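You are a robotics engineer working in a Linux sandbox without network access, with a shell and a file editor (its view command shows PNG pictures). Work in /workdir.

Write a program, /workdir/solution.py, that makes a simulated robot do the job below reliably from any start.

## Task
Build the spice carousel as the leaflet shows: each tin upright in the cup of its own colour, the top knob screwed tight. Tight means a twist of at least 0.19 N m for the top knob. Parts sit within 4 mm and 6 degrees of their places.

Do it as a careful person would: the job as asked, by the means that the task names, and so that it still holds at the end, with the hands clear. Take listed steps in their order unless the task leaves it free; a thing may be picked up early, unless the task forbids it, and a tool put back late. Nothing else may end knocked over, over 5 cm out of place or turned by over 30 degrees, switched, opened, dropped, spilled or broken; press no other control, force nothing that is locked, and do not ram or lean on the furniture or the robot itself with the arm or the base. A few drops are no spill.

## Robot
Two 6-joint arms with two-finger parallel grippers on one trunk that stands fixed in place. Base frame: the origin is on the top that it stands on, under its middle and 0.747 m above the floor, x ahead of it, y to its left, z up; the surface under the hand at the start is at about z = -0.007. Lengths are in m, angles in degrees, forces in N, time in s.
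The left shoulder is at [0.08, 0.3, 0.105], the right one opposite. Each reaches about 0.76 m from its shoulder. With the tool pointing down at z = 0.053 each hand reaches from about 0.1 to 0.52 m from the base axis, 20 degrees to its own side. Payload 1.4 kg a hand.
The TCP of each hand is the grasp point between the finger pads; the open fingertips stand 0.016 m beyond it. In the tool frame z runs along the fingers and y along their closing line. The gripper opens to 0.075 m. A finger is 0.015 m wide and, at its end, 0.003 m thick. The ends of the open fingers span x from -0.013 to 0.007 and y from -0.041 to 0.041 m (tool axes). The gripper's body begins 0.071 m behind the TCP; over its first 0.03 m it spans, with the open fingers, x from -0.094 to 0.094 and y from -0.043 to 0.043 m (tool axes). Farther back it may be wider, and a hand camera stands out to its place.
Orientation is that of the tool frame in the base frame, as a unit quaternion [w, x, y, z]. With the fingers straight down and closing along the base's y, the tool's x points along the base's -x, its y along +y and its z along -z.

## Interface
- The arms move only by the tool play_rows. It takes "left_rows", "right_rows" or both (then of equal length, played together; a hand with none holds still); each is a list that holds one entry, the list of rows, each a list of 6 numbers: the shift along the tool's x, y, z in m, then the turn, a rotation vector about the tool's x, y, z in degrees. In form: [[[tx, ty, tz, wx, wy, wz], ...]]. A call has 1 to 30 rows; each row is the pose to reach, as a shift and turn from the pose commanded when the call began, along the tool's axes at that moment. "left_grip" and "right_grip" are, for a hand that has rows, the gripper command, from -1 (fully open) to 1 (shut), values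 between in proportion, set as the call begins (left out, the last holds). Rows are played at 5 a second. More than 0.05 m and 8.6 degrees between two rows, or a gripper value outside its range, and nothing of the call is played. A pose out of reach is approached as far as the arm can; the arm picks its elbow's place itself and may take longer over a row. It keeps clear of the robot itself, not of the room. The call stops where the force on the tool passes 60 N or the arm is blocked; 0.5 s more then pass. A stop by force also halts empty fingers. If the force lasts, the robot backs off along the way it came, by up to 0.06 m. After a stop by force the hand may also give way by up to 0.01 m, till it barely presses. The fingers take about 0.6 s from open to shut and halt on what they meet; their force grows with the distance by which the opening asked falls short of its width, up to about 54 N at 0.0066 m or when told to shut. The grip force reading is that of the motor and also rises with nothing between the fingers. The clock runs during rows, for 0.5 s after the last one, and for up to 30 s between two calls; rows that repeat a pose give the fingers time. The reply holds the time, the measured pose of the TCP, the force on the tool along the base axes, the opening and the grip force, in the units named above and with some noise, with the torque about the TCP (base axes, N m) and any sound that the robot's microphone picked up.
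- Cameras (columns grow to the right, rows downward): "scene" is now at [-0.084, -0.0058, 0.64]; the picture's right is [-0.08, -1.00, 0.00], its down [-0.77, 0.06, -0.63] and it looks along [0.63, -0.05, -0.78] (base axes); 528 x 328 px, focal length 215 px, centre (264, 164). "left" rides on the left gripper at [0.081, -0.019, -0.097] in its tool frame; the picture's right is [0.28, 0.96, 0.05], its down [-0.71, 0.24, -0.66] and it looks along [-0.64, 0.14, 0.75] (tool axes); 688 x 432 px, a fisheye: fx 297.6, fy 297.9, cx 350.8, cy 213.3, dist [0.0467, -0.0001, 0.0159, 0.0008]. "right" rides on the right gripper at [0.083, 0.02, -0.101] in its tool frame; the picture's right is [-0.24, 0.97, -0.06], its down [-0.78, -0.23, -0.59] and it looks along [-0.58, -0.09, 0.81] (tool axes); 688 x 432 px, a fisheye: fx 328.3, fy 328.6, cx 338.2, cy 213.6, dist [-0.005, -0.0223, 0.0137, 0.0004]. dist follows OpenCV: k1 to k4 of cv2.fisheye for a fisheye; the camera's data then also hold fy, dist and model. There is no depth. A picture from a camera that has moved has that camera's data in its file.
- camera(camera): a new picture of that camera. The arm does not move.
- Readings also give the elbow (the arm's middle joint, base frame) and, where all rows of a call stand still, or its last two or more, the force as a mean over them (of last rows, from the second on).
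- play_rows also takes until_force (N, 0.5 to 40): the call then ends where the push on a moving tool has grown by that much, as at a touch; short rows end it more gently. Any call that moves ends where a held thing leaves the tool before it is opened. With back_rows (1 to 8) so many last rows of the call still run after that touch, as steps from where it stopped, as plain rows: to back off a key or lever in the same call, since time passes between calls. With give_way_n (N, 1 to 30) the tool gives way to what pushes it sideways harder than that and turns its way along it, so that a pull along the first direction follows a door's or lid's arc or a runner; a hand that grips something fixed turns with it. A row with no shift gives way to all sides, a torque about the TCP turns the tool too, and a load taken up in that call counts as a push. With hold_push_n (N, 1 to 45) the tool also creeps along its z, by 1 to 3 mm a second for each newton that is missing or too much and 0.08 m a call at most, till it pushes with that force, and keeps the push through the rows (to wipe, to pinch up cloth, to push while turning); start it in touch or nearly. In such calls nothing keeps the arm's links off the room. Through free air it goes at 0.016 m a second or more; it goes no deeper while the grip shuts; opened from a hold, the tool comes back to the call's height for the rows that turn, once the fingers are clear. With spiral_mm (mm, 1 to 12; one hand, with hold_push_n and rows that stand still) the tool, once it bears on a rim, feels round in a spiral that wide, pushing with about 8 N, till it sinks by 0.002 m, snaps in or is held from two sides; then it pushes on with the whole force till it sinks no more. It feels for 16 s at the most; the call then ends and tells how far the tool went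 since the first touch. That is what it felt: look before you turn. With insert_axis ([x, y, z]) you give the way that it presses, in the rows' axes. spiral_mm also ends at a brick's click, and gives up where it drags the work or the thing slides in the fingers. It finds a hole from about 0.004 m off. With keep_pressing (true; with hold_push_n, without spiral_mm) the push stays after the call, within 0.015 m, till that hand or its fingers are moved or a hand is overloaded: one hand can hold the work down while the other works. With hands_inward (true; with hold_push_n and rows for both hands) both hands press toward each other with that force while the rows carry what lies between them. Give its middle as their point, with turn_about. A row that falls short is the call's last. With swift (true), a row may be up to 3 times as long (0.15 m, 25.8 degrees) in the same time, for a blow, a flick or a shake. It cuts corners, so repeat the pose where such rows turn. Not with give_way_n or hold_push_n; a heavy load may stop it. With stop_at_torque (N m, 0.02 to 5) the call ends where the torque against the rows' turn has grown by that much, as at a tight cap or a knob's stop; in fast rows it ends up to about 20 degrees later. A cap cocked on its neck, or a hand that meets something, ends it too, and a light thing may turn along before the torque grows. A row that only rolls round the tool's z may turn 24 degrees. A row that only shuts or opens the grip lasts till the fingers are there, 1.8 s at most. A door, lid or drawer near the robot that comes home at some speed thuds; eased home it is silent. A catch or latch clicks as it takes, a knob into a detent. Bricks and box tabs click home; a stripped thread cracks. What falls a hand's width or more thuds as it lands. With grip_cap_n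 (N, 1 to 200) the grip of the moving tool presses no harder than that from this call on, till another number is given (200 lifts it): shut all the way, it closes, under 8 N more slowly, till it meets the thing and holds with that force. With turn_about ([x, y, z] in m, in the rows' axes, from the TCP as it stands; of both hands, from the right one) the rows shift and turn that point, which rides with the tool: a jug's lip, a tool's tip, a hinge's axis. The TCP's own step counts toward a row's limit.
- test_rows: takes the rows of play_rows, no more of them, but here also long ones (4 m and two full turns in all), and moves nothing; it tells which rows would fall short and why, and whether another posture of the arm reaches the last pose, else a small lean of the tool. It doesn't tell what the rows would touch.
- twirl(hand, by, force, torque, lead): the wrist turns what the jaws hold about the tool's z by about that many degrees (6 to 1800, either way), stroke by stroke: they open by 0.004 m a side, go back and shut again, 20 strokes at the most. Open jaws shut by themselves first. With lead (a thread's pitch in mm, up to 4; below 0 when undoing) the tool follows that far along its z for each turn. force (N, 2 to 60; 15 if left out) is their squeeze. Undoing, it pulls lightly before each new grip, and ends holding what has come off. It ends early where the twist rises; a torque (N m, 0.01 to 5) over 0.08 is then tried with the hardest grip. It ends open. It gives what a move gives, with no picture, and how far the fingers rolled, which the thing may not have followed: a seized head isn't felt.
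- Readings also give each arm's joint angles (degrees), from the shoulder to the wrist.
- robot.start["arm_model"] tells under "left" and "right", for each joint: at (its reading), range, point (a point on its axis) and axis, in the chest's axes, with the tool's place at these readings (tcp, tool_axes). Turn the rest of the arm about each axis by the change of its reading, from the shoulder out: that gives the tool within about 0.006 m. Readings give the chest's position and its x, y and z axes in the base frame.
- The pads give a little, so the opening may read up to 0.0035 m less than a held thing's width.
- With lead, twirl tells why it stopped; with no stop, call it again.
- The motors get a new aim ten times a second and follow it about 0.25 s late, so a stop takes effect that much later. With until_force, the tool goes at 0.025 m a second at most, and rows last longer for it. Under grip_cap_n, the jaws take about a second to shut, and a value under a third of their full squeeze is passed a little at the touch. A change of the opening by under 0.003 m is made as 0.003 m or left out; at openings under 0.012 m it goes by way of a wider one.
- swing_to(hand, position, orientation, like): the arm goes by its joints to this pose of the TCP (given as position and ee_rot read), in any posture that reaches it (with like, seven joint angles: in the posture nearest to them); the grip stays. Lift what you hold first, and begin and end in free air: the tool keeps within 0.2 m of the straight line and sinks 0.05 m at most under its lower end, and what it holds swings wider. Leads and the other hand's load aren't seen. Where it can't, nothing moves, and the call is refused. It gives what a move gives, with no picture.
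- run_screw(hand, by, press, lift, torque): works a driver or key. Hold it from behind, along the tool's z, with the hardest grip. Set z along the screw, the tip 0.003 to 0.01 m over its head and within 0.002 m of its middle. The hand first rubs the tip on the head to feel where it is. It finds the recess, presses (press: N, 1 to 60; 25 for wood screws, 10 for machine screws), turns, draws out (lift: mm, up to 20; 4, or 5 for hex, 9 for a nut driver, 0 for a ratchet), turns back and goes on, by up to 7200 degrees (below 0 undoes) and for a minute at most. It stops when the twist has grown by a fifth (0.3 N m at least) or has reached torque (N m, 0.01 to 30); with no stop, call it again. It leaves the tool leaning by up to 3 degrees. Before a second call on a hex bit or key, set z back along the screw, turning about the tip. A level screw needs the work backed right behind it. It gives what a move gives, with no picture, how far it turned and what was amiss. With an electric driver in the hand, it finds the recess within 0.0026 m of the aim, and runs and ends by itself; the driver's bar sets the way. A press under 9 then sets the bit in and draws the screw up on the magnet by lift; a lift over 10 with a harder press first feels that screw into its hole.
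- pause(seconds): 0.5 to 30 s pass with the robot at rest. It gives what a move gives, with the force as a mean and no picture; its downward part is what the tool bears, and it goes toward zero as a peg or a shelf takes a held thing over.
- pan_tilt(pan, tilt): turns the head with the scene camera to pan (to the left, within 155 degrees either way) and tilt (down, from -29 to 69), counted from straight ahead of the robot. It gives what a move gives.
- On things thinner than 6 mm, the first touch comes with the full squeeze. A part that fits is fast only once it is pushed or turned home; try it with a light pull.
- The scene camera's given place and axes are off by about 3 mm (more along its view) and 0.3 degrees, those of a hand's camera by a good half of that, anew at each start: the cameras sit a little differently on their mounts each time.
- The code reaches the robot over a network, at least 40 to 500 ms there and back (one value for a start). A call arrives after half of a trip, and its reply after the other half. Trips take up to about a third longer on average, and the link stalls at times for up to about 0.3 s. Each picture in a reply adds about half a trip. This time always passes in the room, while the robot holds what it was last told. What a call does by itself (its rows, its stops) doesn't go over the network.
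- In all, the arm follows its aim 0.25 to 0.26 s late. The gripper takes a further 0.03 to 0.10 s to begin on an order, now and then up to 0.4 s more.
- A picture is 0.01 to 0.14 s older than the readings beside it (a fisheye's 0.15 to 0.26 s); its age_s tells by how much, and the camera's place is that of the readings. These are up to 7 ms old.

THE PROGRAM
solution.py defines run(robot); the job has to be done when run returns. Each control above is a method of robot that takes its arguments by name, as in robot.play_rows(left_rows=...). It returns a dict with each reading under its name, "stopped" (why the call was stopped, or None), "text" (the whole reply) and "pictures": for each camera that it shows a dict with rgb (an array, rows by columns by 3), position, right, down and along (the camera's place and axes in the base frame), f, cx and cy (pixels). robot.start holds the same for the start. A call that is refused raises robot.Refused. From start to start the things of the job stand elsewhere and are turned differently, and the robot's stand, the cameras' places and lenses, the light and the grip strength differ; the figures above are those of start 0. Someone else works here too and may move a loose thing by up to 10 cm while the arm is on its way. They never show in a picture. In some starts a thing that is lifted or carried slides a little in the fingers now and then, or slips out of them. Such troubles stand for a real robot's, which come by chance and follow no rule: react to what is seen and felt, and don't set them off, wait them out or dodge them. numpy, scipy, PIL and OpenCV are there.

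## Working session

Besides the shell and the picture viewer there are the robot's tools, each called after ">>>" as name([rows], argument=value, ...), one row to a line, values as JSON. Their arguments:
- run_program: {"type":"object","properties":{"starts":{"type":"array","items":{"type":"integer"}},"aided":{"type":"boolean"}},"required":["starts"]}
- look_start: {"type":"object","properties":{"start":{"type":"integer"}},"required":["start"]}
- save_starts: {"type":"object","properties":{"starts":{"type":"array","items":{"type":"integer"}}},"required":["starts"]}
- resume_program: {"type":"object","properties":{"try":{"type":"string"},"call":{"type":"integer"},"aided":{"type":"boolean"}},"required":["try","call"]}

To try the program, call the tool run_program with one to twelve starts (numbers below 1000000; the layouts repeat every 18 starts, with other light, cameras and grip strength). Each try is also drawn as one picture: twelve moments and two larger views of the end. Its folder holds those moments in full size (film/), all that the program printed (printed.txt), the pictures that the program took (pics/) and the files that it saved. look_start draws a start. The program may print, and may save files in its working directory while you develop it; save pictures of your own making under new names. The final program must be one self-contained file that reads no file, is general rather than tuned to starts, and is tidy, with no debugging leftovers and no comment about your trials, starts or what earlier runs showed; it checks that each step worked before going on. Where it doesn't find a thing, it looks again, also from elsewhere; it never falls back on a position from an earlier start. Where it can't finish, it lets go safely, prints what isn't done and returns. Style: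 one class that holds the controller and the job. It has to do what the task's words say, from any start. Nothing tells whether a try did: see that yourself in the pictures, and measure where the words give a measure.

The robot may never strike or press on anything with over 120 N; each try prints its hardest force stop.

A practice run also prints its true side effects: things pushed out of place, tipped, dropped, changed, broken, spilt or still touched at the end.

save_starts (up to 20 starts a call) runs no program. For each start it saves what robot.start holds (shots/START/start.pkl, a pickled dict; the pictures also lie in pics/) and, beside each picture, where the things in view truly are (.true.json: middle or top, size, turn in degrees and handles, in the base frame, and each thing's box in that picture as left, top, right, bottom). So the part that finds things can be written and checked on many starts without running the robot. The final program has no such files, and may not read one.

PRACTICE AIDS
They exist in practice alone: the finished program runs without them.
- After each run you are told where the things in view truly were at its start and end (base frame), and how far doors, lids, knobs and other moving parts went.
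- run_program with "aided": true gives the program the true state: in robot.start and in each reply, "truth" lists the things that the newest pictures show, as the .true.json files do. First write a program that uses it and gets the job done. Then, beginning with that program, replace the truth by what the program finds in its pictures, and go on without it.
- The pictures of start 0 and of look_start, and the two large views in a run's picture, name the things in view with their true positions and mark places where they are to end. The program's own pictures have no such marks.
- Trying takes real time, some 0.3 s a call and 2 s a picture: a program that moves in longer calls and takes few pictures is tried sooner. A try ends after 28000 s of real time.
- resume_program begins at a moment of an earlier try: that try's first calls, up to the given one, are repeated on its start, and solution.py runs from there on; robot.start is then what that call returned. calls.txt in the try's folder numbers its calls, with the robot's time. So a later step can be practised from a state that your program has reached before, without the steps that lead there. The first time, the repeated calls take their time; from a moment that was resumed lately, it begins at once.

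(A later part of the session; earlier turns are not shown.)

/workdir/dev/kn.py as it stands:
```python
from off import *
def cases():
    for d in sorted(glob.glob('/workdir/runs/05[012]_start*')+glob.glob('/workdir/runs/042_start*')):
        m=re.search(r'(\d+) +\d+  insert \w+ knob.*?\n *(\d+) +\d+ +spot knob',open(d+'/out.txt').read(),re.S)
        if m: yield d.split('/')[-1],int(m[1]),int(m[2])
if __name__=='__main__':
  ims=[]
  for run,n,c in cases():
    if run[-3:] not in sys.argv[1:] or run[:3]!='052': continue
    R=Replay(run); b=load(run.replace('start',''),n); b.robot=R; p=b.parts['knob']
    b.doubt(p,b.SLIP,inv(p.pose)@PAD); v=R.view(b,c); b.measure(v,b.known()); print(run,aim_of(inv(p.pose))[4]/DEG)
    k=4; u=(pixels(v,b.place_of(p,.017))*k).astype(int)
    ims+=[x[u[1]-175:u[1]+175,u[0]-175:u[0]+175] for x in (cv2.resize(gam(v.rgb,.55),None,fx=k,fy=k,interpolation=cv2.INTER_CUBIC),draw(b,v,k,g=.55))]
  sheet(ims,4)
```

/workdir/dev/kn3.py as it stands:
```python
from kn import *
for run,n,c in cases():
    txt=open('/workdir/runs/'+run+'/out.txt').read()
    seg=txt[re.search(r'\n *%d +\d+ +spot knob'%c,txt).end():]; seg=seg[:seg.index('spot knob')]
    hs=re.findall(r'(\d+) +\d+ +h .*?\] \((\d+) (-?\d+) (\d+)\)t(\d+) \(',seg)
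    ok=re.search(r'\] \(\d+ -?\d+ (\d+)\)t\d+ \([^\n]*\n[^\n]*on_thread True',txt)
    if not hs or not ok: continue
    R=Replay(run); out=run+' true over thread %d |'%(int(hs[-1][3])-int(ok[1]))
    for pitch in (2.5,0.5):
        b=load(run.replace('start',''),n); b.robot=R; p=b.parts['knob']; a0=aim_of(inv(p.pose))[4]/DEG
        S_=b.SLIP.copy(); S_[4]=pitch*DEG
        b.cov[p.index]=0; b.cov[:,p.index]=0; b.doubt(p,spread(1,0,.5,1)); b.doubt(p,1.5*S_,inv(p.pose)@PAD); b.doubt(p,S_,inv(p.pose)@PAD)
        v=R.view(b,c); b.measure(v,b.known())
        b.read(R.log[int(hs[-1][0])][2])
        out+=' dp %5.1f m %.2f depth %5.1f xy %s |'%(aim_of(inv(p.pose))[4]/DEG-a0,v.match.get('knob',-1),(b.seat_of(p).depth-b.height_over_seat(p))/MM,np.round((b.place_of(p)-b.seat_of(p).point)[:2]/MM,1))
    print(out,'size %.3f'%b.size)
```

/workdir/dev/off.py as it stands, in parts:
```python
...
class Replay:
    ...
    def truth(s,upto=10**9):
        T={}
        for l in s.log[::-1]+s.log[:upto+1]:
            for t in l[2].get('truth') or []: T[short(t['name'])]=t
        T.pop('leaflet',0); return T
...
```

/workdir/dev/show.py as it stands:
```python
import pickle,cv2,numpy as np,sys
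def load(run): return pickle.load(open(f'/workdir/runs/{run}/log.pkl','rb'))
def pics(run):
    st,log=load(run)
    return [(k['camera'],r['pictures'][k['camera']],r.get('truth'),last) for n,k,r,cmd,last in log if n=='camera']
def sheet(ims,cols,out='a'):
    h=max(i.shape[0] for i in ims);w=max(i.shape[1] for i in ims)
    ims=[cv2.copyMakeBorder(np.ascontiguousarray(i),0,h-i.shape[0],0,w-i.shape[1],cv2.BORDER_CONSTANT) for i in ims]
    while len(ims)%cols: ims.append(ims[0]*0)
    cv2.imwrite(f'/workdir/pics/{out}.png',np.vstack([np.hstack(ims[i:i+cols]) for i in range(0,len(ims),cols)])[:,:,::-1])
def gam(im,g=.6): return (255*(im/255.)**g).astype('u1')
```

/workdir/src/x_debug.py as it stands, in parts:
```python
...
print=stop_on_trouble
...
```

View /workdir/runs/054_start186/film.png

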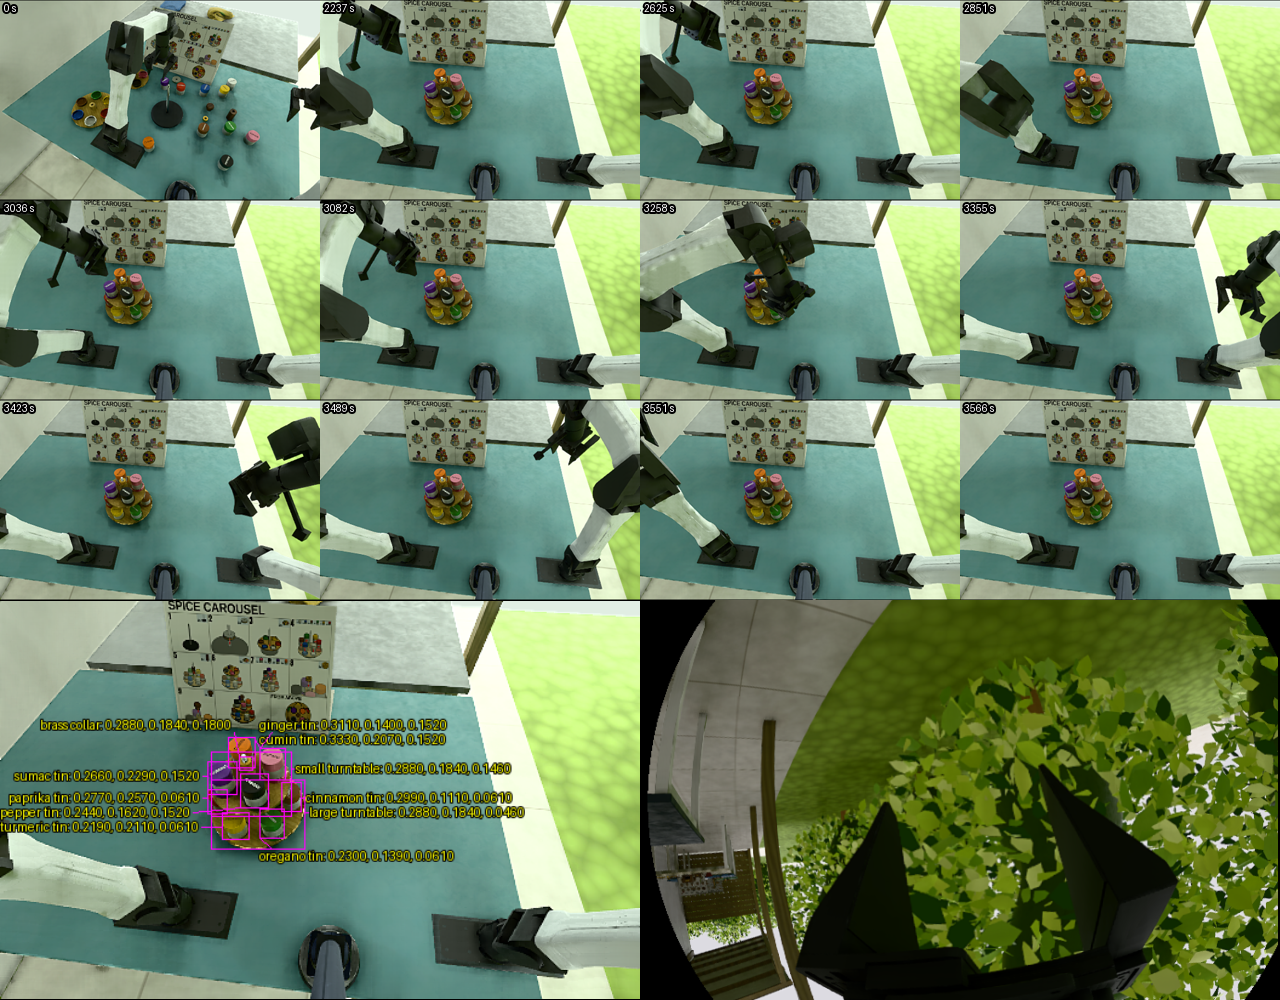

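```bash
cd /workdir && awk '/STEP knob/{f=1} f' runs/054_start186/out.txt | grep -v "  base E\|  base  size" | cut -c1-140 | head -70; echo ======; awk '/STEP knob/{f=1} f' runs/054_start180/out.txt | cut -c1-150 | sed -n 12,60p
```

```text
 548 1145 STEP knob size 0.975 cpu 41
 548 1145  pick left knob (398 16 25)(-20 38 0)
 553 1153   spot knob 0.84 #129  
 559 1164   held w (-0.4) lag (-1.1 0.9 -9.7)
 559 1164 STEP knob size 0.975 cpu 41
 559 1164  insert left knob (284 182 211)(-30 38 0)
!! HEARD thud
!! STOP stopped in row 9 (left hand): the held thing left the tool; the commanded pose is now the measured one
Trying again: stopped in row 9 (left hand): the held thing left the tool; the commanded pose is now the measured one
 561 1168 STEP knob size 0.975 cpu 41
 561 1168  forget knob (375 59 223)
Trying again: the knob is not in the hand
 562 1169 STEP knob size 0.975 cpu 41
 566 1182   find scene unknown ['knob']
 571 1194  inspect left (375 59 0)
 576 1210  inspect left (375 59 0)
 580 1220  inspect right (375 59 0)
 587 1252  inspect right (375 59 0)
 591 1262   find right unknown []
 595 1279 STEP knob size 0.975 cpu 59
 595 1279  confirm knob E(-1.9 -4.4 3.1)t69
 595 1279  inspect left (393 251 17)
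 600 1292  inspect left (393 251 17)
 604 1300  inspect right (393 251 17)
 611 1327  inspect right (393 251 17)
 615 1332   sure False
 615 1332 STEP knob size 0.976 cpu 62
 620 1350   find scene unknown ['knob']
 625 1361  inspect left (375 59 0)
 630 1378  inspect left (375 59 0)
 634 1388  inspect right (375 59 0)
 641 1420  inspect right (375 59 0)
 645 1430   find right unknown []
 649 1447 STEP knob size 0.976 cpu 79
 649 1447  confirm knob E(0.1 -17.3 3.0)t69
 649 1447  inspect left (399 206 17)
 654 1460   sure True
 654 1460 STEP knob size 0.976 cpu 80
Trying again: no hand can reach the knob
 654 1460 STEP knob size 0.976 cpu 80
Trying again: no hand can reach the knob
 654 1460 STEP knob size 0.976 cpu 80
Trying again: no hand can reach the knob
 654 1460 STEP knob size 0.976 cpu 80
Trying again: no hand can reach the knob
 654 1460 STEP knob size 0.976 cpu 80
Trying again: no hand can reach the knob
 654 1460 STEP knob size 0.976 cpu 81
Trying again: no hand can reach the knob
 654 1460 STEP knob size 0.976 cpu 81
 654 1460  forget knob (398 211 17)
Trying again: no hand can reach the knob
 654 1460 STEP knob size 0.976 cpu 81
 658 1474   find scene unknown ['knob']
 663 1485  inspect left (398 211 0)
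 668 1498  inspect left (398 211 0)
 672 1508   find left unknown []
 676 1523 STEP knob size 0.976 cpu 94
 676 1523  confirm knob E(-1.5 -10.7 3.1)t69
 676 1523  inspect left (402 214 17)
 681 1536  inspect left (402 214 17)
 685 1544  inspect right (402 214 17)
 692 1570  inspect right (402 214 17)
 696 1575   sure True
 696 1575 STEP knob size 0.976 cpu 96
Trying again: no hand can reach the knob
 696 1575 STEP knob size 0.976 cpu 96
Trying again: no hand can reach the knob
 696 1575 STEP knob size 0.976 cpu 96
Trying again: no hand can reach the knob
======
 644 1337   spot knob 0.74 #146 E(-7.0 -3.7 2.4)t0 
 650 1348   held w (-0.7) lag (-0.9 0.5 -11.5)
 650 1348 STEP knob size 0.983 cpu 45
 650 1348  insert left knob (377 195 215)(-20 44 -0)
 654 1355   spot knob 0.80 #149 E(-2.6 -4.8 -0.6)t1 (-1 -1 26)(-0 46 1)
 657 1360   creep 3 lag (-0.0 0.3 -0.1) TRUE(-1.0 1.0)t2
 657 1360    h (15.7) depth (-3.9) lag (-0.0 0.3 -0.1) F [0.7, 0.0, 0.5] (378 202 217)t2 (379 201 95)t0
 658 1362    h (9.9) depth (1.9) lag (0.2 0.2 5.1) F [-0.7, 0.0, 1.5] (379 201 211)t0 (379 201 95)t0
 658 1362    wiggle (0.0 2.5) 0
 659 1368    h (10.5) depth (1.3) lag (0.7 -0.3 5.7) F [0.1, 0.6, 1.7] (379 201 211)t1 (379 201 95)t0
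 659 1368    wiggle (0.0 4.0) 0
 660 1374    h (10.6) depth (1.2) lag (1.0 -0.6 5.8) F [-1.0, 0.4, 3.2] (379 201 211)t1 (379 201 95)t0
 660 1374    wiggle (0.0 5.5) 0
 661 1380    h (10.8) depth (1.0) lag (1.0 -1.1 6.0) F [1.2, 0.1, 3.5] (379 201 211)t0 (379 201 95)t0
 661 1380   pull
 662 1382    h (18.3) depth (-6.5) lag (-0.1 0.3 -1.5) F [-1.3, 0.2, -1.5] (378 201 219)t1 (379 201 95)t0
 662 1382   caught False
 664 1384   spot knob 0.83 #150 E(-2.4 -5.0 0.1)t1 (-1 -1 27)(0 47 2)
 664 1384   together left base True 0.40
 667 1389   creep 3 lag (-0.4 -0.4 0.1) TRUE(1.0 -1.0)t1
 667 1389    h (15.9) depth (-4.2) lag (-0.4 -0.4 0.1) F [0.7, 0.4, 1.4] (380 200 217)t1 (379 201 95)t0
 668 1391    h (10.1) depth (1.7) lag (-1.3 -0.2 5.3) F [-0.6, 0.6, 2.7] (379 201 211)t0 (379 201 95)t0
 668 1391    wiggle (0.0 2.5) 0
 669 1397    h (11.4) depth (0.4) lag (-2.9 -0.0 6.5) F [-2.0, 1.3, 1.8] (379 201 211)t0 (379 201 95)t0
 669 1397    wiggle (0.0 4.0) 0
 670 1403    h (12.4) depth (-0.6) lag (-3.0 0.7 7.6) F [-2.5, 0.7, 3.5] (379 201 211)t0 (379 201 95)t0
 670 1403    wiggle (0.0 5.5) 0
 671 1409    h (13.0) depth (-1.2) lag (-3.5 0.5 8.2) F [-2.9, 1.2, 2.8] (380 201 211)t0 (379 201 95)t0
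 671 1409   pull
 672 1411    h (20.6) depth (-8.8) lag (-1.4 0.0 -1.4) F [-0.7, 0.5, -1.0] (382 200 218)t1 (379 201 95)t0
 672 1411   caught False
 674 1412   spot knob 0.73 #151 E(-4.8 -3.8 1.0)t1 (-2 -1 30)(0 47 2)
 677 1418   creep 3 lag (-0.0 -0.3 -0.2) TRUE(-1.0 0.0)t1
 677 1418    h (15.6) depth (-3.8) lag (-0.0 -0.3 -0.2) F [-0.2, -0.2, 0.6] (378 201 216)t1 (379 201 95)t0
 678 1419    h (11.3) depth (0.5) lag (1.0 -0.4 6.5) F [0.3, 1.3, 4.6] (379 201 211)t0 (379 201 95)t0
 678 1419    wiggle (0.0 2.5) 0
 679 1425    h (14.3) depth (-2.5) lag (-2.0 -0.0 9.5) F [-1.7, 1.8, 3.2] (380 200 212)t7 (379 201 95)t0
 679 1425    wiggle (0.0 4.0) 0
 680 1431    h (14.5) depth (-2.7) lag (-2.0 0.1 9.6) F [-2.3, 1.0, 3.7] (380 200 212)t6 (379 201 95)t0
 680 1431    wiggle (0.0 5.5) 0
 681 1437    h (14.6) depth (-2.8) lag (-2.1 -0.0 9.7) F [-1.6, 1.0, 3.0] (380 200 212)t7 (379 201 95)t0
 681 1437   pull
!! STOP stopped in row 5 (left hand): the held thing left the tool; the commanded pose is now the measured one
Trying again: stopped in row 5 (left hand): the held thing left the tool; the commanded pose is now the measured one
 683 1440 STEP knob size 0.983 cpu 47
Trying again: the knob is not in the hand
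 684 1441 STEP knob size 0.983 cpu 47
 684 1441  review knob
 684 1441  inspect left (376 196 189)
```

```bash
cd /workdir && cat src/f_plan.py
```

```text
    # ------------------------------------------------------------ planning

    def obstacles(self, without=None):
        """Upright cylinders (x, y, radius, foot, top) around the stand and the parts that are not held."""
        solids = [(x, y, radius, 0, top) for x, y, radius, top in STAND]
        for part in self.load_of(None):
            pose = self.scaled(part)
            for x, y, radius, foot, top in SHAPES[part.kind].hull if part is not without else ():
                ends = moved(pose, np.array([(x, y, foot), (x, y, top)]))
                lean = radius * norm(pose[:2, 2])
                solids.append((*ends.mean(0)[:2], np.hypot(radius * self.size, norm(ends[0, :2] - ends[1, :2]) / 2),
                               ends[:, 2].min() - lean, ends[:, 2].max() + lean))
        return np.array(solids)

    def gap_to_leaflet(self, balls):
        """How far these balls are from the leaflet, which leans back, or from the table's far edge."""
        front = np.interp(balls[..., 1], self.MAP[1], ndimage.minimum_filter1d(self.front, 9))
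        return (front + 0.45 * balls[..., 2] - balls[..., 0]) * 0.9 - balls[..., 3]

    def own_room(self, arm, commands, opening, load=()):
        """For each command, the gap between the arm and the robot itself, or to what the robot has refused."""
        upper, fore, wrist, hand = self.arm_balls(arm, [arm.shoulder @ pose for pose in chain(commands)], opening, load)
        gaps = [0.1 * norm((commands - barred)[:, 1:], axis=1) - 0.006 for barred in arm.barred]
        for balls, others in ((hand, upper), (hand, BODY[None]), (np.hstack([fore, wrist]), MAST[None])):
            apart = norm(balls[:, :, None, :3] - others[:, None, :, :3], axis=-1)
            gaps.append((apart - balls[..., 3:] - others[:, None, :, 3]).min((1, 2)) + 0.002)
        return np.nan_to_num(np.min(gaps, 0), nan=-1)

    def room(self, arm, aims, opening, solids, load=()):
        """For each aim, the least gap between the arm with its load and all else, and the joints' leeway."""
        angles = self.readings_for(arm, aims)
        leeway, gaps = self.leeway(arm, angles), np.full(len(aims), -1.0)
        reached = leeway > -3 * DEG
        if not reached.any():
            return gaps, leeway
        upper, fore, wrist, hand = self.arm_balls(arm, self.links(arm, angles[reached]), opening, load)
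        balls = np.concatenate([hand, wrist, fore, upper[:, 3:]], 1)
        out = np.hypot(balls[..., :1] - solids[:, 0], balls[..., 1:2] - solids[:, 1]) - solids[:, 2]
        up = np.maximum(balls[..., 2:3] - solids[:, 4], solids[:, 3] - balls[..., 2:3])
        gap = np.where((out > 0) & (up > 0), np.hypot(out, up), np.maximum(out, up)) - balls[..., 3:]
        straddled = norm(aims[reached, None, :2] - solids[:, :2], axis=-1) < 0.01
        gap[:, FINGER_BALLS] += straddled[:, None]
        floor = balls[..., 2] - balls[..., 3]
        floor[:, FINGER_BALLS] += 0.015
        gap = np.min([gap.min(2), floor + 0.003, self.gap_to_leaflet(balls)], 0).min(1)
        gaps[reached] = np.minimum(gap, self.own_room(arm, angles[reached], opening, load))
        return gaps, leeway

    def ease(self, arm, aims, heights, opening, solids):
        """How well a hand can go up and down over each aim: 1 is with ease, 0 not at all."""
        gaps, leeway = self.room(arm, raised(aims, np.array(heights)[:, None]).reshape(-1, 6), opening, solids)
        ease = np.minimum(np.minimum(gaps / 0.016, leeway / (12 * DEG)), 1).reshape(len(heights), -1).min(0)
        _, reach, _, yaw, pitch, _ = self.to_polar(arm, aims).T
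        aside = (reach < 0.25) & (pitch > 25 * DEG)  # there the camera has more room beside the shoulder
        strain = np.interp(reach, (0.18, 0.26, 0.4, 0.8), (0.12, 0, 0, 0.32))
        return ease * (1 - 0.05 * (abs(yaw) - aside) ** 2 - strain)

    def heading(self, part):
        """Where the top of a lying part points."""
        return np.arctan2(*self.frame_of(part)[1::-1, 2])

    def best_aim(self, arm, part, grips, point, heights, solids=None):
        """The aim with which a hand best holds a part on a point, and its ease. All grips must suit its yaw.

        A lying part is taken by its ends or its flanks, and best so that the same grip can stand it up.
        """
        yaws, favour = self.YAWS + self.whim(), self.whim(len(self.YAWS))
        if self.lying(part):
            yaws = self.heading(part) + np.array([0, np.pi]) + part.by_ends * np.pi / 2
            favour = abs(grips[0][4] + np.array([90, -90]) * DEG) < 56 * DEG
        aims = [holding(grip, point, yaws) for grip in grips]
        solids = self.obstacles(part) if solids is None else solids
        ease = np.min([self.ease(arm, each, heights, self.width_of(part) + self.SLACK, solids) for each in aims], 0)
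        ease += favour * (ease > self.enough)
        return aims[0][ease.argmax()], ease.max()

    @property
    def enough(self):
        """The ease from which an aim is used. After setbacks, narrower places are tried."""
        return 0.3 / (1 + 0.5 * self.setbacks) - 0.01 * min(self.unreached, 12)

    def whim(self, count=None):
        """Chance that enters a choice after setbacks, so that what has failed is not just repeated."""
        return self.random.uniform(0, 0.15 * np.clip(self.setbacks - 1, 0, 4), count)

    def route(self, arm, aim):
        """Closely spaced aims that lead a hand to this one, clear of everything. A load is carried low."""
        solids, load = self.obstacles(), self.load_of(arm)
        ends = np.array([arm.aim, aim])
        end_gaps, end_leeway = self.room(arm, ends, arm.opening, solids, load)
        least = min(3 * DEG, end_leeway.min() - 0.3 * DEG)

        def free(path, margin):
            away = norm(path[:, None, :3] - ends[:, :3], axis=-1)
            wanted = np.minimum((np.maximum(end_gaps, -0.03) + 0.2 * away - 0.002).min(1), margin)
            gaps, leeway = self.room(arm, path, arm.opening, solids, load)
            plain = (path[:, 2] < 0.42) & (path[:, 4] < 70 * DEG) & (abs(path[:, 5]) < 30 * DEG)
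            return (gaps > wanted) & (leeway > least) & (plain | (away.min(1) < 0.05))

        heights = (0.08, 0.13, 0.16, 0.2, 0.24, 0.28) if load else (0.28, 0.25, 0.22, 0.18, 0.14)
        for attempt in range(200):
            corners = np.linspace(*self.to_polar(arm, ends), 3)[[0, 0, 1, 2, 2]]
            vias = corners[1:4]
            vias[:, 2] = max(*vias[:, 2], heights[attempt % len(heights)])
            scatter = min(attempt // len(heights) / 25, 1) * np.array([0.2, 0.06, 0.02, 0.5, 0.25, 0])
            vias += self.random.normal(size=(3, 6)) * scatter
            yaw = np.interp(vias[:, 2], (0.14, 0.21, 0.3), (110, 55, 35)) * DEG
            vias[:, 3] = np.clip(vias[:, 3], -yaw, yaw)
            vias[:, 1] = np.clip(vias[:, 1], 0.15, max(0.52, *corners[::4, 1]))
            pitch = np.interp(vias[:, 2], (0.1, 0.14, 0.21, 0.33), (-50, 0, 22, 50)) * DEG
            vias[:, 4] = np.maximum(vias[:, 4], pitch + 2.5 * np.clip(vias[:, 1] - 0.4, 0, 0.12))
            path = self.from_polar(arm, rounded(corners))
            if self.leeway(arm, self.readings_for(arm, path)).min() > least and free(path, 0.021).all():
                return path[1:]
        return self.detour(arm, self.readings_for(arm, ends), free)

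    def detour(self, arm, ends, free):
        """Joins two postures of an arm: grows a tree of free ways from each toward the other, then cuts corners."""
        def aims_at(angles):
            return np.array([aim_of(tool) for tool in self.links(arm, angles)[6]])

        def advance(start, target):
            leg = np.linspace(start, target, int(norm(target - start) / (2 * DEG)) + 2)[1:]
            reached = np.logical_and.accumulate(free(aims_at(leg), margin))
            return leg[reached], reached[-1]

        trees = [[end[None]] for end in ends]
        easy = self.readings_for(arm, self.polar_aim(arm, 0, 0.36, 0.3, 0, 48))
        for attempt, margin in enumerate(np.linspace(0.02, 0.011, 900)):
            first, second = trees[attempt % 2], trees[1 - attempt % 2]
            target = first[self.random.integers(len(first))][-1] + self.random.normal(size=6) * 14 * DEG
            target[1:] += self.random.uniform() ** 2 * (easy - target)[1:]
            for tree in (first, second):
                way = tree[norm(np.array([way[-1] for way in tree]) - target, axis=1).argmin()]
                leg, joined = advance(way[-1], target)
                if not len(leg):
                    break
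                tree.append(np.vstack([way, leg]))
                target = leg[-1]
            if joined:
                break
        else:
            raise RuntimeError("there is no free way for the %s hand" % arm.name)
        way = np.vstack([trees[0][-1], trees[1][-1][::-1]])
        for _ in range(40):
            start, end = np.sort(self.random.integers(len(way), size=2))
            leg, joined = advance(way[start], way[end])
            if joined:
                way = np.vstack([way[:start + 1], leg, way[end + 1:]])
        return aims_at(way[1:])

    def travel(self, arm, aim):
        """Brings a hand to an aim with the other one parked, and looks round before it comes down."""
        self.park(self.right if arm is self.left else self.left)
        path = self.route(arm, aim)
        arm.parked, arm.trim = False, np.zeros(6)
        most = 3 * len(path) // 4
        self.follow(arm, path[:most], 0.8 if self.load_of(arm) else 1)
        self.check_hold(arm)
        if not self.glance():
            raise RuntimeError("something has been moved")
        self.follow(arm, path[most:], 0.8)

    def park(self, arm):
        if not arm.parked:
            arm.trim = np.zeros(6)
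            self.follow(arm, self.route(arm, self.polar_aim(arm, 128, 0.47, 0.24, 0, 45)))
            arm.parked = True

    def viewpoint(self, arm, point, distance, side):
        """An aim from which a hand's camera sees a point over the fingers, as near this side as can be, or None."""
        bearing = np.arctan2(*(point - arm.shoulder[:3, 3])[1::-1])
        yaw, pitch, share = grid(np.arange(-90, 91, 15), np.arange(-20, 61, 10), (1, 0.85, 0.7, 0.55)).T
        aims = np.c_[np.zeros((len(yaw), 3)), bearing + yaw * DEG, pitch * DEG, 0 * yaw]
        sight = np.outer(share * distance, [0, -0.28, 1])
        aims[:, :3] = point - moved(tool_pose(aims) @ arm.mount, sight[:, None])[:, 0]
        gaps, leeway = self.room(arm, aims, FULL_OPENING, self.obstacles(), self.load_of(arm))
        free = (gaps > 0.035) & (leeway > 6 * DEG)
        return aims[free][(abs(yaw - side) - 70 * share + 0.1 * abs(pitch - 30))[free].argmin()] if free.any() else None

    def free_spots(self, part):
        """Places on the table where a part can be set down, the best first."""
        spots = grid(*[axis[::2] for axis in self.MAP], [0])
        spots = spots[self.on_table(spots, 7) & (spots[:, 0] > 0.1)]
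        radius = SHAPES[part.kind].radius * self.size
        solids = np.vstack([self.obstacles(part), self.carousel()])
        gap = (norm(spots[:, None, :2] - solids[:, :2], axis=-1) - solids[:, 2]).min(1)
        gap = np.minimum(gap, self.gap_to_leaflet(np.insert(spots, 3, 0, axis=1))) - radius
        worth = np.minimum(gap, 0.06) - 0.03 * norm(spots - self.place_of(part), axis=1)
        return spots[np.argsort(-worth)][gap[np.argsort(-worth)] > 0.018]

    def carousel(self):
        """The cylinder that the large turntable fills with its tins."""
        return np.r_[self.place_of(self.base)[:2], self.size * np.array([SHAPES["large turntable"].radius, 0, 0.093])]
```

```bash
cd /workdir/dev && sed -i 's/05\[012\]_start/05[0124]_start/' kn.py && sed -i "s/for pitch in (2.5,0.5):/for pitch in (0.5,):/; s/print(out,'size %.3f'%b.size)/c_=b.height_over_seat(b.parts['collar'])\/MM; print(out[:60],'collar %.1f -> %.1f'%(c_,c_+(b.seat_of(p).depth-b.height_over_seat(p))\/MM))/" kn3.py && OMP_NUM_THREADS=1 python kn3.py | sed 's/_start/_/; s/true over thread//' | awk '{printf "%s %s dp%s d%s %s %s %s; ",$1,$2,$5,$NF-$(NF-2),$(NF-2),$(NF-1),$NF; if(NR%3==0)print ""}'; cat v.py; python - <<'E'
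from off import *
R=Replay('054_start186'); print([R.cams.index(i)+1 for i in (591,600,604,654,681,685)]); print(R.truth(700)['knob'])
E
```

```text
050_144 0 dp0.0 d2.5 1.1 -> 3.6; 050_145 0 dp1.6 d3.5 0.3 -> 3.8; 050_146 0 dp1.2 d4.1 0.4 -> 4.5; 
050_147 0 dp0.6 d5 0.0 -> 5.0; 050_148 4 dp0.0 d-0.1 -0.2 -> -0.3; 050_149 0 dp-0.2 d4.5 0.2 -> 4.7; 
050_150 0 dp0.8 d4.4 -0.1 -> 4.3; 050_151 0 dp-0.4 d5 0.0 -> 5.0; 050_154 0 dp0.1 d5.2 0.4 -> 5.6; 
050_159 0 dp0.1 d5.4 0.0 -> 5.4; 051_152 6 dp1.8 d-0.1 0.4 -> 0.3; 051_153 0 dp0.2 d2.5 0.0 -> 2.5; 
051_155 0 dp0.2 d3.6 -0.2 -> 3.4; 051_156 0 dp0.5 d3.5 -0.1 -> 3.4; 051_158 0 dp0.7 d5.6 0.0 -> 5.6; 
051_160 0 dp-0.2 d4.8 0.2 -> 5.0; 051_161 0 dp-0.4 d3.4 -0.1 -> 3.3; 051_162 0 dp1.5 d2.8 0.1 -> 2.9; 
051_164 4 dp1.2 d0.4 0.3 -> 0.7; 051_167 0 dp0.3 d4.9 0.2 -> 5.1; 052_152 0 dp1.0 d6.3 -0.2 -> 6.1; 
052_162 0 dp1.0 d3.3 0.8 -> 4.1; 052_163 4 dp2.2 d-1.3 0.3 -> -1.0; 052_164 4 dp1.2 d0.1 0.2 -> 0.3; 
052_165 0 dp0.8 d5.2 0.1 -> 5.3; 052_166 0 dp-0.0 d3 0.5 -> 3.5; 052_168 0 dp0.3 d2.3 0.2 -> 2.5; 
052_169 0 dp0.3 d5.2 0.3 -> 5.5; 052_170 0 dp-0.4 d3.6 0.7 -> 4.3; 052_171 0 dp-0.1 d3.2 1.0 -> 4.2; 
052_172 0 dp-0.5 d5.3 0.4 -> 5.7; 052_173 0 dp0.3 d3.7 0.4 -> 4.1; 054_148 0 dp0.3 d3.5 0.0 -> 3.5; 
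054_163 0 dp2.6 d3.6 0.2 -> 3.8; 054_164 0 dp2.1 d6.2 0.4 -> 6.6; 054_178 0 dp0.2 d5 0.0 -> 5.0; 
054_180 8 dp2.1 d-6.5 0.6 -> -5.9; 054_187 0 dp0.2 d5 0.0 -> 5.0; 054_188 0 dp0.2 d4.4 0.3 -> 4.7; 
054_189 12 dp1.3 d-7.9 -0.0 -> -7.9; 054_190 0 dp-0.2 d4.6 0.9 -> 5.5; 054_191 0 dp0.1 d3.2 0.3 -> 3.5; 
054_192 0 dp-0.6 d3.5 0.1 -> 3.6; # v.py run n1 n2 ... : sheet of the n-th camera pictures (optional crop x0,y0,x1,y1,scale)
import sys,glob,cv2
from show import *
a=sys.argv[2:]; crop=[float(x) for x in a.pop().split(',')] if ',' in a[-1] else None
ims=[]
for run in sys.argv[1].split('+'):
  F=sorted([f for f in glob.glob('/workdir/runs/%s/pics/*.png'%run.replace('_','_start')) if '/000_' not in f],key=lambda f:int(f.split('/')[-1].split('_')[0]))
  for n in a:
    im=gam(cv2.imread(F[int(n)-(int(n)>0)])[:,:,::-1],.7)
    if crop: im=cv2.resize(im[int(crop[1]):int(crop[3]),int(crop[0]):int(crop[2])],None,fx=crop[4],fy=crop[4],interpolation=cv2.INTER_CUBIC if crop[4]>1 else cv2.INTER_AREA)
    ims.append(im)
sheet(ims,max(1,min(len(ims),1400//ims[0].shape[1])))
[141, 145, 147, 166, 177, 179]
{'name': 'top knob', 'centre': [0.396, 0.239, 0.015], 'size': [0.035, 0.035, 0.034], 'yaw': 173.0, 'tilt': 69, 'foot_top_z': [-0.013, 0.042]}
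```

```bash
cd /workdir/dev && python v.py 054_186 141 166 177 179 && cp ../pics/a.png ../pics/b.png && python v.py 054_180 149 150 151 250,130,450,300,2.3
```

```text
(no output)
```

View /workdir/pics/b.png

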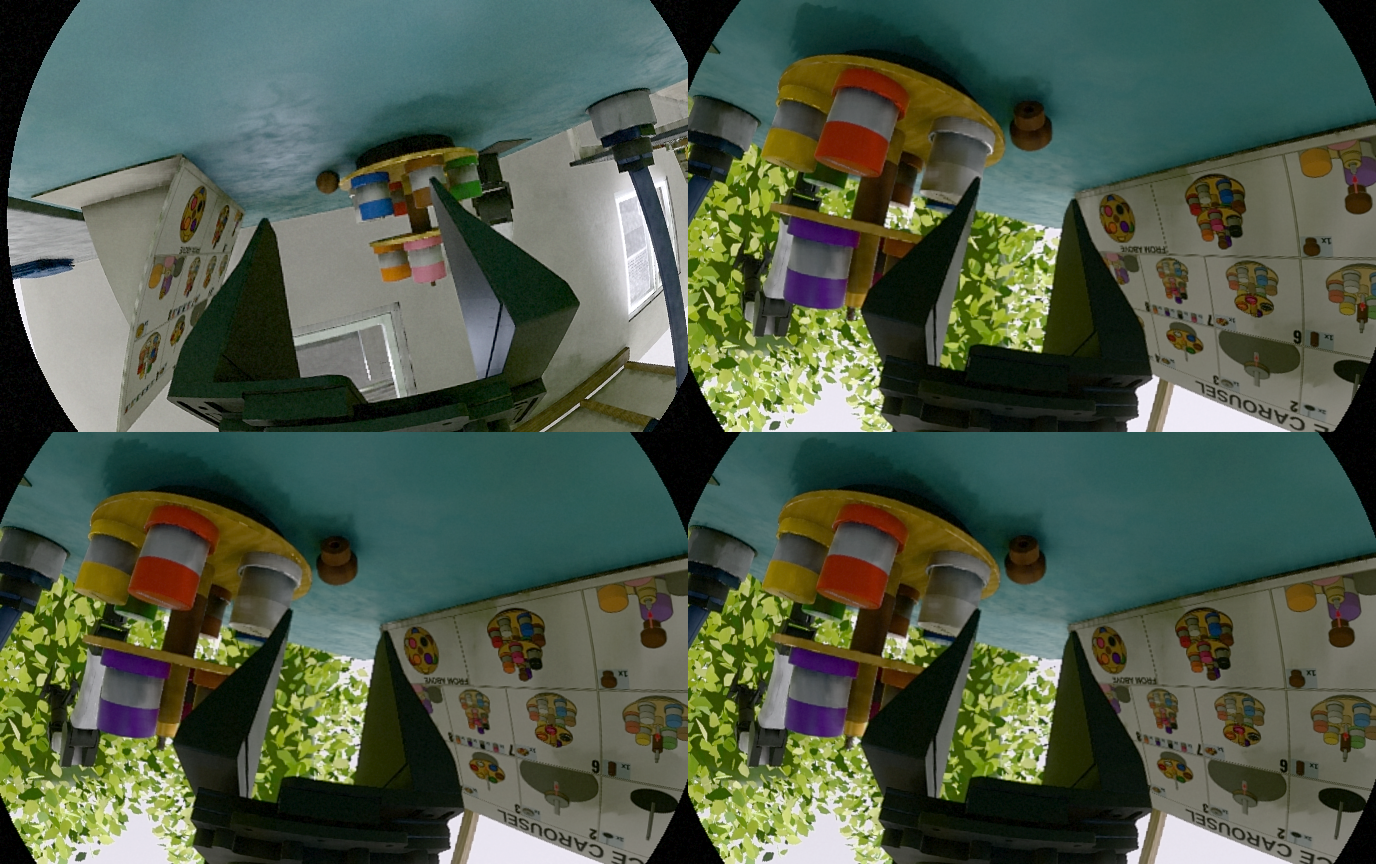

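View /workdir/pics/a.png

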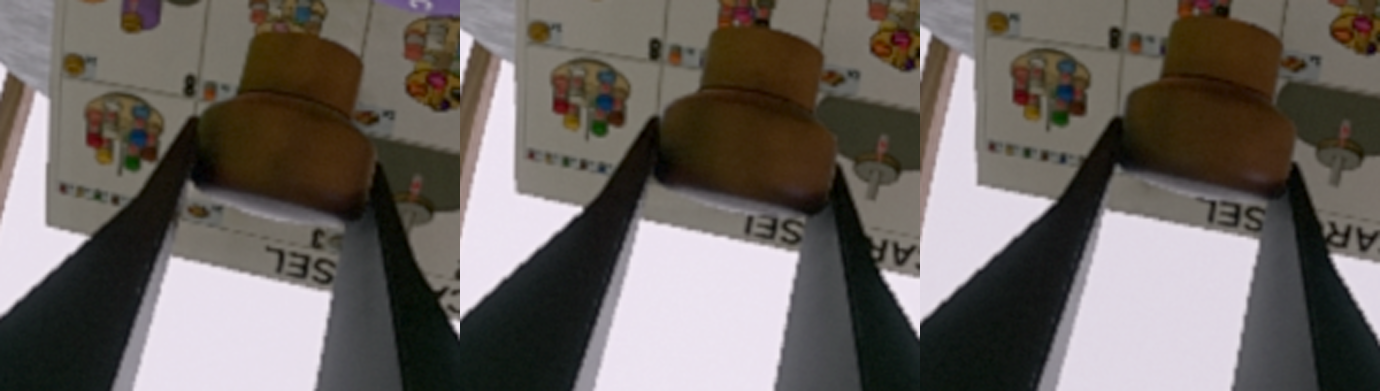

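```bash
cd /workdir && cat src/e_find.py; for d in runs/054_*; do grep -E "insert .* knob|TEST" $d/out.txt | tail -2 | sed -E 's/.*\)\((.*)\)/\1/' | tr '\n' '|'; echo -n "   "; done
```

```text
    # ------------------------------------------------------------ finding the parts

    @staticmethod
    def off_table(view):
        """1 where a picture lacks the table's green, or is darker than a shadow on it."""
        red, yellow, light = np.moveaxis(tint(cv2.GaussianBlur(view.rgb, (0, 0), 0.8), view.ground.mean()), -1, 0)
        ground = tint(view.ground, GROUND)
        return np.float32((red > np.maximum(0.52, -2 * light - 0.1) * ground[0]) | (abs(yellow - ground[1]) > 0.085))

    def unexplained(self, view):
        """1 where a picture shows neither the robot nor a known part."""
        mask = view.frame.copy()
        dome = np.vstack([ring(12), ring(12)[:, [0, 2, 1]], ring(12)[:, [2, 0, 1]]])
        bodies = [ball[:3] + dome * ball[3] for ball in view.balls]
        bodies += [np.vstack([ring(20) * radius + [x, y, z] for z in (foot, top)])
                   for x, y, radius, foot, top in self.obstacles()]
        for points in bodies:
            if moved(inv(view.pose), points)[:, 2].min() > 0.02:
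                cv2.fillConvexPoly(mask, cv2.convexHull(pixels(view, points).round().astype(np.int32)), 0)
        return mask

    def map_table(self, view):
        """Notes where the table is, and where the leaflet or the table's far edge begins."""
        xs, ys = self.MAP
        at = pixels(view, grid(xs, ys, [0])).reshape(len(xs), len(ys), 2)
        self.votes += sample(self.unexplained(view) * (1 - 2 * self.off_table(view)), at)
        beyond = ndimage.median_filter(self.votes - 0.1 * (xs[:, None] > 0.6), 5) < 0
        self.table = ~ndimage.maximum_filter(ndimage.minimum_filter(beyond, (25, 19), mode="nearest"), (25, 19))
        ahead = self.table[xs > 0.35]
        self.front = np.where(ahead[0] & ~ahead[-1], np.maximum(xs[xs > 0.35][ahead.argmin(0)], 0.5), 9)

    def on_table(self, points, margin=0):
        cells = [np.interp(points[:, k], axis, np.arange(len(axis))).round().astype(int)
                 for k, axis in enumerate(self.MAP)]
        return ndimage.minimum_filter(self.table, 2 * margin + 1)[cells[0], cells[1]]

    def sightings(self, view, kind, free, size):
        """The poses on the table in which this kind of part fits a picture's edges best."""
        shape, eye = ROUND_SHAPES[kind], view.pose[:3, 3]
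        may_have_fallen = self.setbacks and kind in TALL
        inside = colour_patch(shape, eye, True)[::2] * size * [1, 1, 0.4 if may_have_fallen else 1]
        step = 0.003 if shape.radius < 0.05 else 0.004
        places = grid(*[np.arange(axis[0], axis[-1], step) for axis in self.MAP], [0])
        places = places[self.on_table(places) & (norm(abs(places) - SHOULDER, axis=1) < 0.7)]
        unlike = free * (self.off_table(view) - 0.5)
        places = places[sample(unlike, pixels(view, places[:, None] + inside)).sum(1) > 0.9]
        grain = cv2.GaussianBlur(view.grain, (0, 0), 0.5 if view.camera is self.head else 1.5)
        facing = shift(places) @ turn(2, np.arctan2(*(eye - places)[:, 1::-1].T))
        for rank, stance in enumerate(stances(shape, size)[:None if may_have_fallen else 1]):
            poses, seen_from = facing @ stance, (inv(stance) @ [0.4, 0, 0.5, 1])[:3]
            points, tangents = outline(shape, seen_from)
            every = len(points) // 60 + 1 | 1
            at, normals = pixels_and_normals(view, moved(poses, points[::every] * size),
                                             tangents[::every] @ poses[:, :3, :3].transpose(0, 2, 1))
            shown = sample(free, at)
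            match = (agreement(grain, at, normals) * shown).mean(1) / (0.7 * shown.mean(1) + 0.3) - 0.04 * (rank > 0)
            for _ in range(4 if rank else 16):
                if match.max(initial=0) > 0.25:
                    best = match.argmax()
                    at = pixels(view, moved(poses[best], colour_patch(shape, seen_from, not rank) * size))
                    middle = places[best] + [0, 0, 0.7 * inside[0, 2]]
                    yield SimpleNamespace(
                        kind=kind, pose=poses[best], size=size, match=match[best],
                        colour=np.median(sample(view.rgb, at)[sample(free, at) >= np.median(sample(free, at))], 0),
                        spot=eye + (middle - eye) * eye[2] / (eye[2] - middle[2]))
                    match[norm(places - places[best], axis=1) < 0.025] = 0

    @staticmethod
    def worth_of(view, sighting, part):
        """How likely a sighting is this part: by outline and colour, and near but not at where it was missed."""
        away = np.array([norm(sighting.pose[:2, 3] - place[:2]) for place in part.missed])
        refuted = sum(norm(sighting.pose[:2, 3] - place[:2]) < 0.025 for place in part.refuted)
        return (sighting.match - (part.kind != sighting.kind) - 0.12 * refuted
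                - 0.012 * colour_misfit(view, sighting.colour, part.name) ** 2 * (part.name not in CUPS)
                - (0.2 * away.min() + 0.05 * (away < 0.015).sum() if part.missed else 0))

    def find(self, view):
        """Looks in a picture for the parts whose place is not known, the large ones first."""
        small = ["tin", "ball race", "spacer", "knob", "collar"]
        for kinds in (["base"], ["large turntable"], ["small turntable"], small):
            wanted = [part for part in self.parts.values() if part.pose is None and part.kind in kinds]
            if not wanted:
                continue
            free = self.unexplained(view)
            sizes = (0.94, 0.98, 1.02, 1.06) if self.cov[self.SIZE, self.SIZE] > 0.03 ** 2 else [self.size]
            things = []
            for sighting in sorted((sighting for kind in kinds if any(part.kind == kind for part in wanted)
                                    for size in sizes for sighting in self.sightings(view, kind, free, size)),
                                   key=lambda sighting: -sighting.match):
                sighting.worth = [self.worth_of(view, sighting, part) for part in wanted]
                same = [thing for thing in things if norm(thing[0].spot - sighting.spot) < 0.03]
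                same[0].append(sighting) if same else things.append([sighting])
            worth = np.array([np.max([sighting.worth for sighting in thing], 0) for thing in things])
            worth = np.maximum(worth.reshape(-1, len(wanted)) - self.FOUND, 0)
            for row, column in zip(*linear_sum_assignment(-worth)):
                if worth[row, column] > 0:
                    part, best = wanted[column], max(things[row], key=lambda sighting: sighting.worth[column])
                    self.state[self.SIZE] = best.size
                    self.attach(part, None, best.pose, spread(3, 0, 0, 20 * (part.name in CUPS)))
                    part.sure, part.found_from = False, view.pose[:3, 3]
            wanted = [part for part in wanted if part.pose is not None]
            self.measure(view, wanted)
            for part in wanted:
                if not self.seen(view, part) or part.name in CUPS and not self.name_cups(view, part):
                    part.pose = None

    def find_tipped(self, view, tin):
        """Looks for a tin that has tipped over at its cup. Unless its flank shows plainly, nothing changes."""
        shape, seat = SHAPES["tin"], self.seat_of(tin)
        middle = shift([0, 0, shape.height * self.size / 2])
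        places = seat.point + grid(*[np.arange(-0.045, 0.046, 0.003)] * 2, [0.03])
        for other in [seat.holder] + self.load_of(seat.holder):
            places = places[(norm((places - self.place_of(other))[:, :2], axis=1) > 0.035) | (other is tin)]
        grain, tries = cv2.GaussianBlur(view.grain, (0, 0), 1.5), []
        for tilt, heading in grid(range(60, 91, 10), range(0, 360, 10)) * DEG:
            poses = shift(places) @ turn(2, heading) @ turn(1, tilt) @ inv(middle)
            eye = (inv(poses.mean(0)) @ view.pose)[:3, 3]
            points, tangents = outline(shape, eye)
            match = agreement(grain, *pixels_and_normals(view, moved(poses, points * self.size),
                                                         tangents @ poses[0, :3, :3].T)).mean(1)
            tries.append((match.max() * (abs(eye[2]) < 0.85 * norm(eye)), poses[match.argmax()]))
        before = tin.pose, self.cov.copy()
        for _, pose in sorted(tries, key=lambda each: -each[0])[:6]:
            self.attach(tin, seat.holder, pose, np.zeros(6))
            self.doubt(tin, spread(4, 4, 6, 0), middle)
            fit = self.fit(view, tin, None)
            if fit and fit.match > 0.7 and fit.share > 0.6 and not self.update([fit]) and tin.pose[2, 2] < 0.6:
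                self.attach(tin, None, self.frame_of(tin), spread(3, 3, 2, 2))
                tin.sure, tin.found_from = False, view.pose[:3, 3]
                return True
        tin.pose, self.cov = before
        return False

    def name_cups(self, view, turntable):
        """A turntable's outline repeats with each cup: settles its turn by the colours. Tells if that is sure."""
        places = cup_places(turntable.name)
        turns = turn(2, np.arange(len(places)) * 2 * np.pi / len(places))
        misfit = np.zeros(len(places))
        for k, (name, place) in enumerate(places.items()):
            tin = self.parts[name]
            height = SHAPES["tin"].height / MM if tin.holder is turntable else CUP_HEIGHT
            points = moved(self.scaled(turntable), (place + ring(12) * 15 + [0, 0, height + 1]) * MM)
            points = points[self.in_sight(view, points, None)]
            if len(points) > 5:
                colour = np.median(sample(view.rgb, pixels(view, points)), 0)
                misfit += np.roll([min(colour_misfit(view, colour, other), 9) for other in places], -k)
        best, second = np.argsort(misfit)[:2]
        sure = misfit[second] - misfit[best] > 4
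        if sure and best:
            self.attach(turntable, turntable.holder, self.frame_of(turntable) @ inv(turns[best]), spread(2, 0, 0, 2))
        return sure

    def name_tins(self, view):
        """Settles by the colours of their lids which of the loose tins is which."""
        tins, colours = [], []
        for tin in self.known():
            if tin.kind == "tin" and tin.holder is None and self.upright(tin):
                lid = moved(self.scaled(tin), colour_patch(SHAPES["tin"], None, True))
                if self.in_sight(view, lid, tin).mean() > 0.7:
                    tins.append(tin)
                    colours.append(np.median(sample(view.rgb, pixels(view, lid)), 0))
        if tins:
            _, order = linear_sum_assignment([colour_misfit(view, colours, tin.name) for tin in tins])
            for tin, (pose, index) in zip(tins, [(tins[k].pose, tins[k].index) for k in order]):
                tin.pose, tin.index = pose, index

    def load_of(self, holder):
        """The known parts that a hand or a part carries."""
        return [part for direct in self.known() if direct.holder is holder for part in [direct] + self.load_of(direct)]

    def refit(self, view, part, deviations, about=np.eye(4)):
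        """Searches for a part and its load in a wider range. If they are not there, nothing changes."""
        cov = self.cov.copy()
        self.doubt(part, deviations, about)
        found = self.measure(view, [part] + self.load_of(part), together=True)
        if not found:
            self.cov = cov
        return found

    def glance(self):
        """Takes a scene picture, and follows what has been moved. Tells whether all is as it was."""
        view = self.picture(self.head)
        before = {part.name: self.place_of(part) for part in self.known() if part.holder is None}
        carousel = [self.base] + self.load_of(self.base)
        self.measure(view, self.known())
        missing = view.missing
        for part in missing:
            if part.holder is None and not self.load_of(part):
                if not self.refit(view, part, spread(4, 0, 0, 5 * (part.name in CUPS))) and self.vacated(view, part):
                    self.forget(part)
        if len(carousel) > 1 and sum(part.done for part in missing) > sum(self.seen(view, part) for part in carousel):
            self.refit(view, self.base, spread(50, 0, 0, 0))
        if len(self.known()) < len(self.parts):
            self.map_table(view)
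            self.find(view)
        return all(self.parts[name].pose is not None and norm(self.place_of(self.parts[name]) - place) < 0.008
                   for name, place in before.items())

    def vacated(self, view, part):
        """Whether a picture shows bare table where some of a part should be."""
        shape = ROUND_SHAPES[part.kind]
        face = moved(self.scaled(part), ring(16) * 0.7 * shape.radius + [0, 0, shape.core[0, 4]])
        face = face[self.in_sight(view, face, part)]
        return sample(self.off_table(view), pixels(view, face)).sum() < len(face) - 3

    def look(self, arm):
        """Takes a picture with a hand's camera and measures all that it shows."""
        view = self.picture(arm)
        for part in self.known():
            if part.done and part.name in CUPS:
                self.doubt(part, spread(0.1, 0, 0.2, 0.7))
        if arm.aligned:
            self.measure(view, self.known())
        elif sum(self.edges_of(view, part)[2] > 0.6 for part in self.known()) > 3:
            arm.aligned = self.measure(view, self.known(), together=True)
        for part in self.known():
            if not part.sure and self.seen(view, part):
                first, now = part.found_from - self.place_of(part), view.pose[:3, 3] - self.place_of(part)
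                part.sure = norm(now) < 0.5 and first @ now < np.cos(20 * DEG) * norm(first) * norm(now)
        return view
-40 38 0|-97 38 0|   -30 38 -0|-80 40 0|   -30 38 0|-83 40 1|   -30 38 -0|-91 38 1|   -16 46 1|-73 46 0|   -30 38 0|   -20 38 -0|-82 38 0|   -20 38 -0|-66 39 -1|   -40 38 -0|-68 38 1|   70 38 -0|16 38 -0|   -40 38 0|-97 38 1|   -40 38 -0|-87 38 -0|   
```

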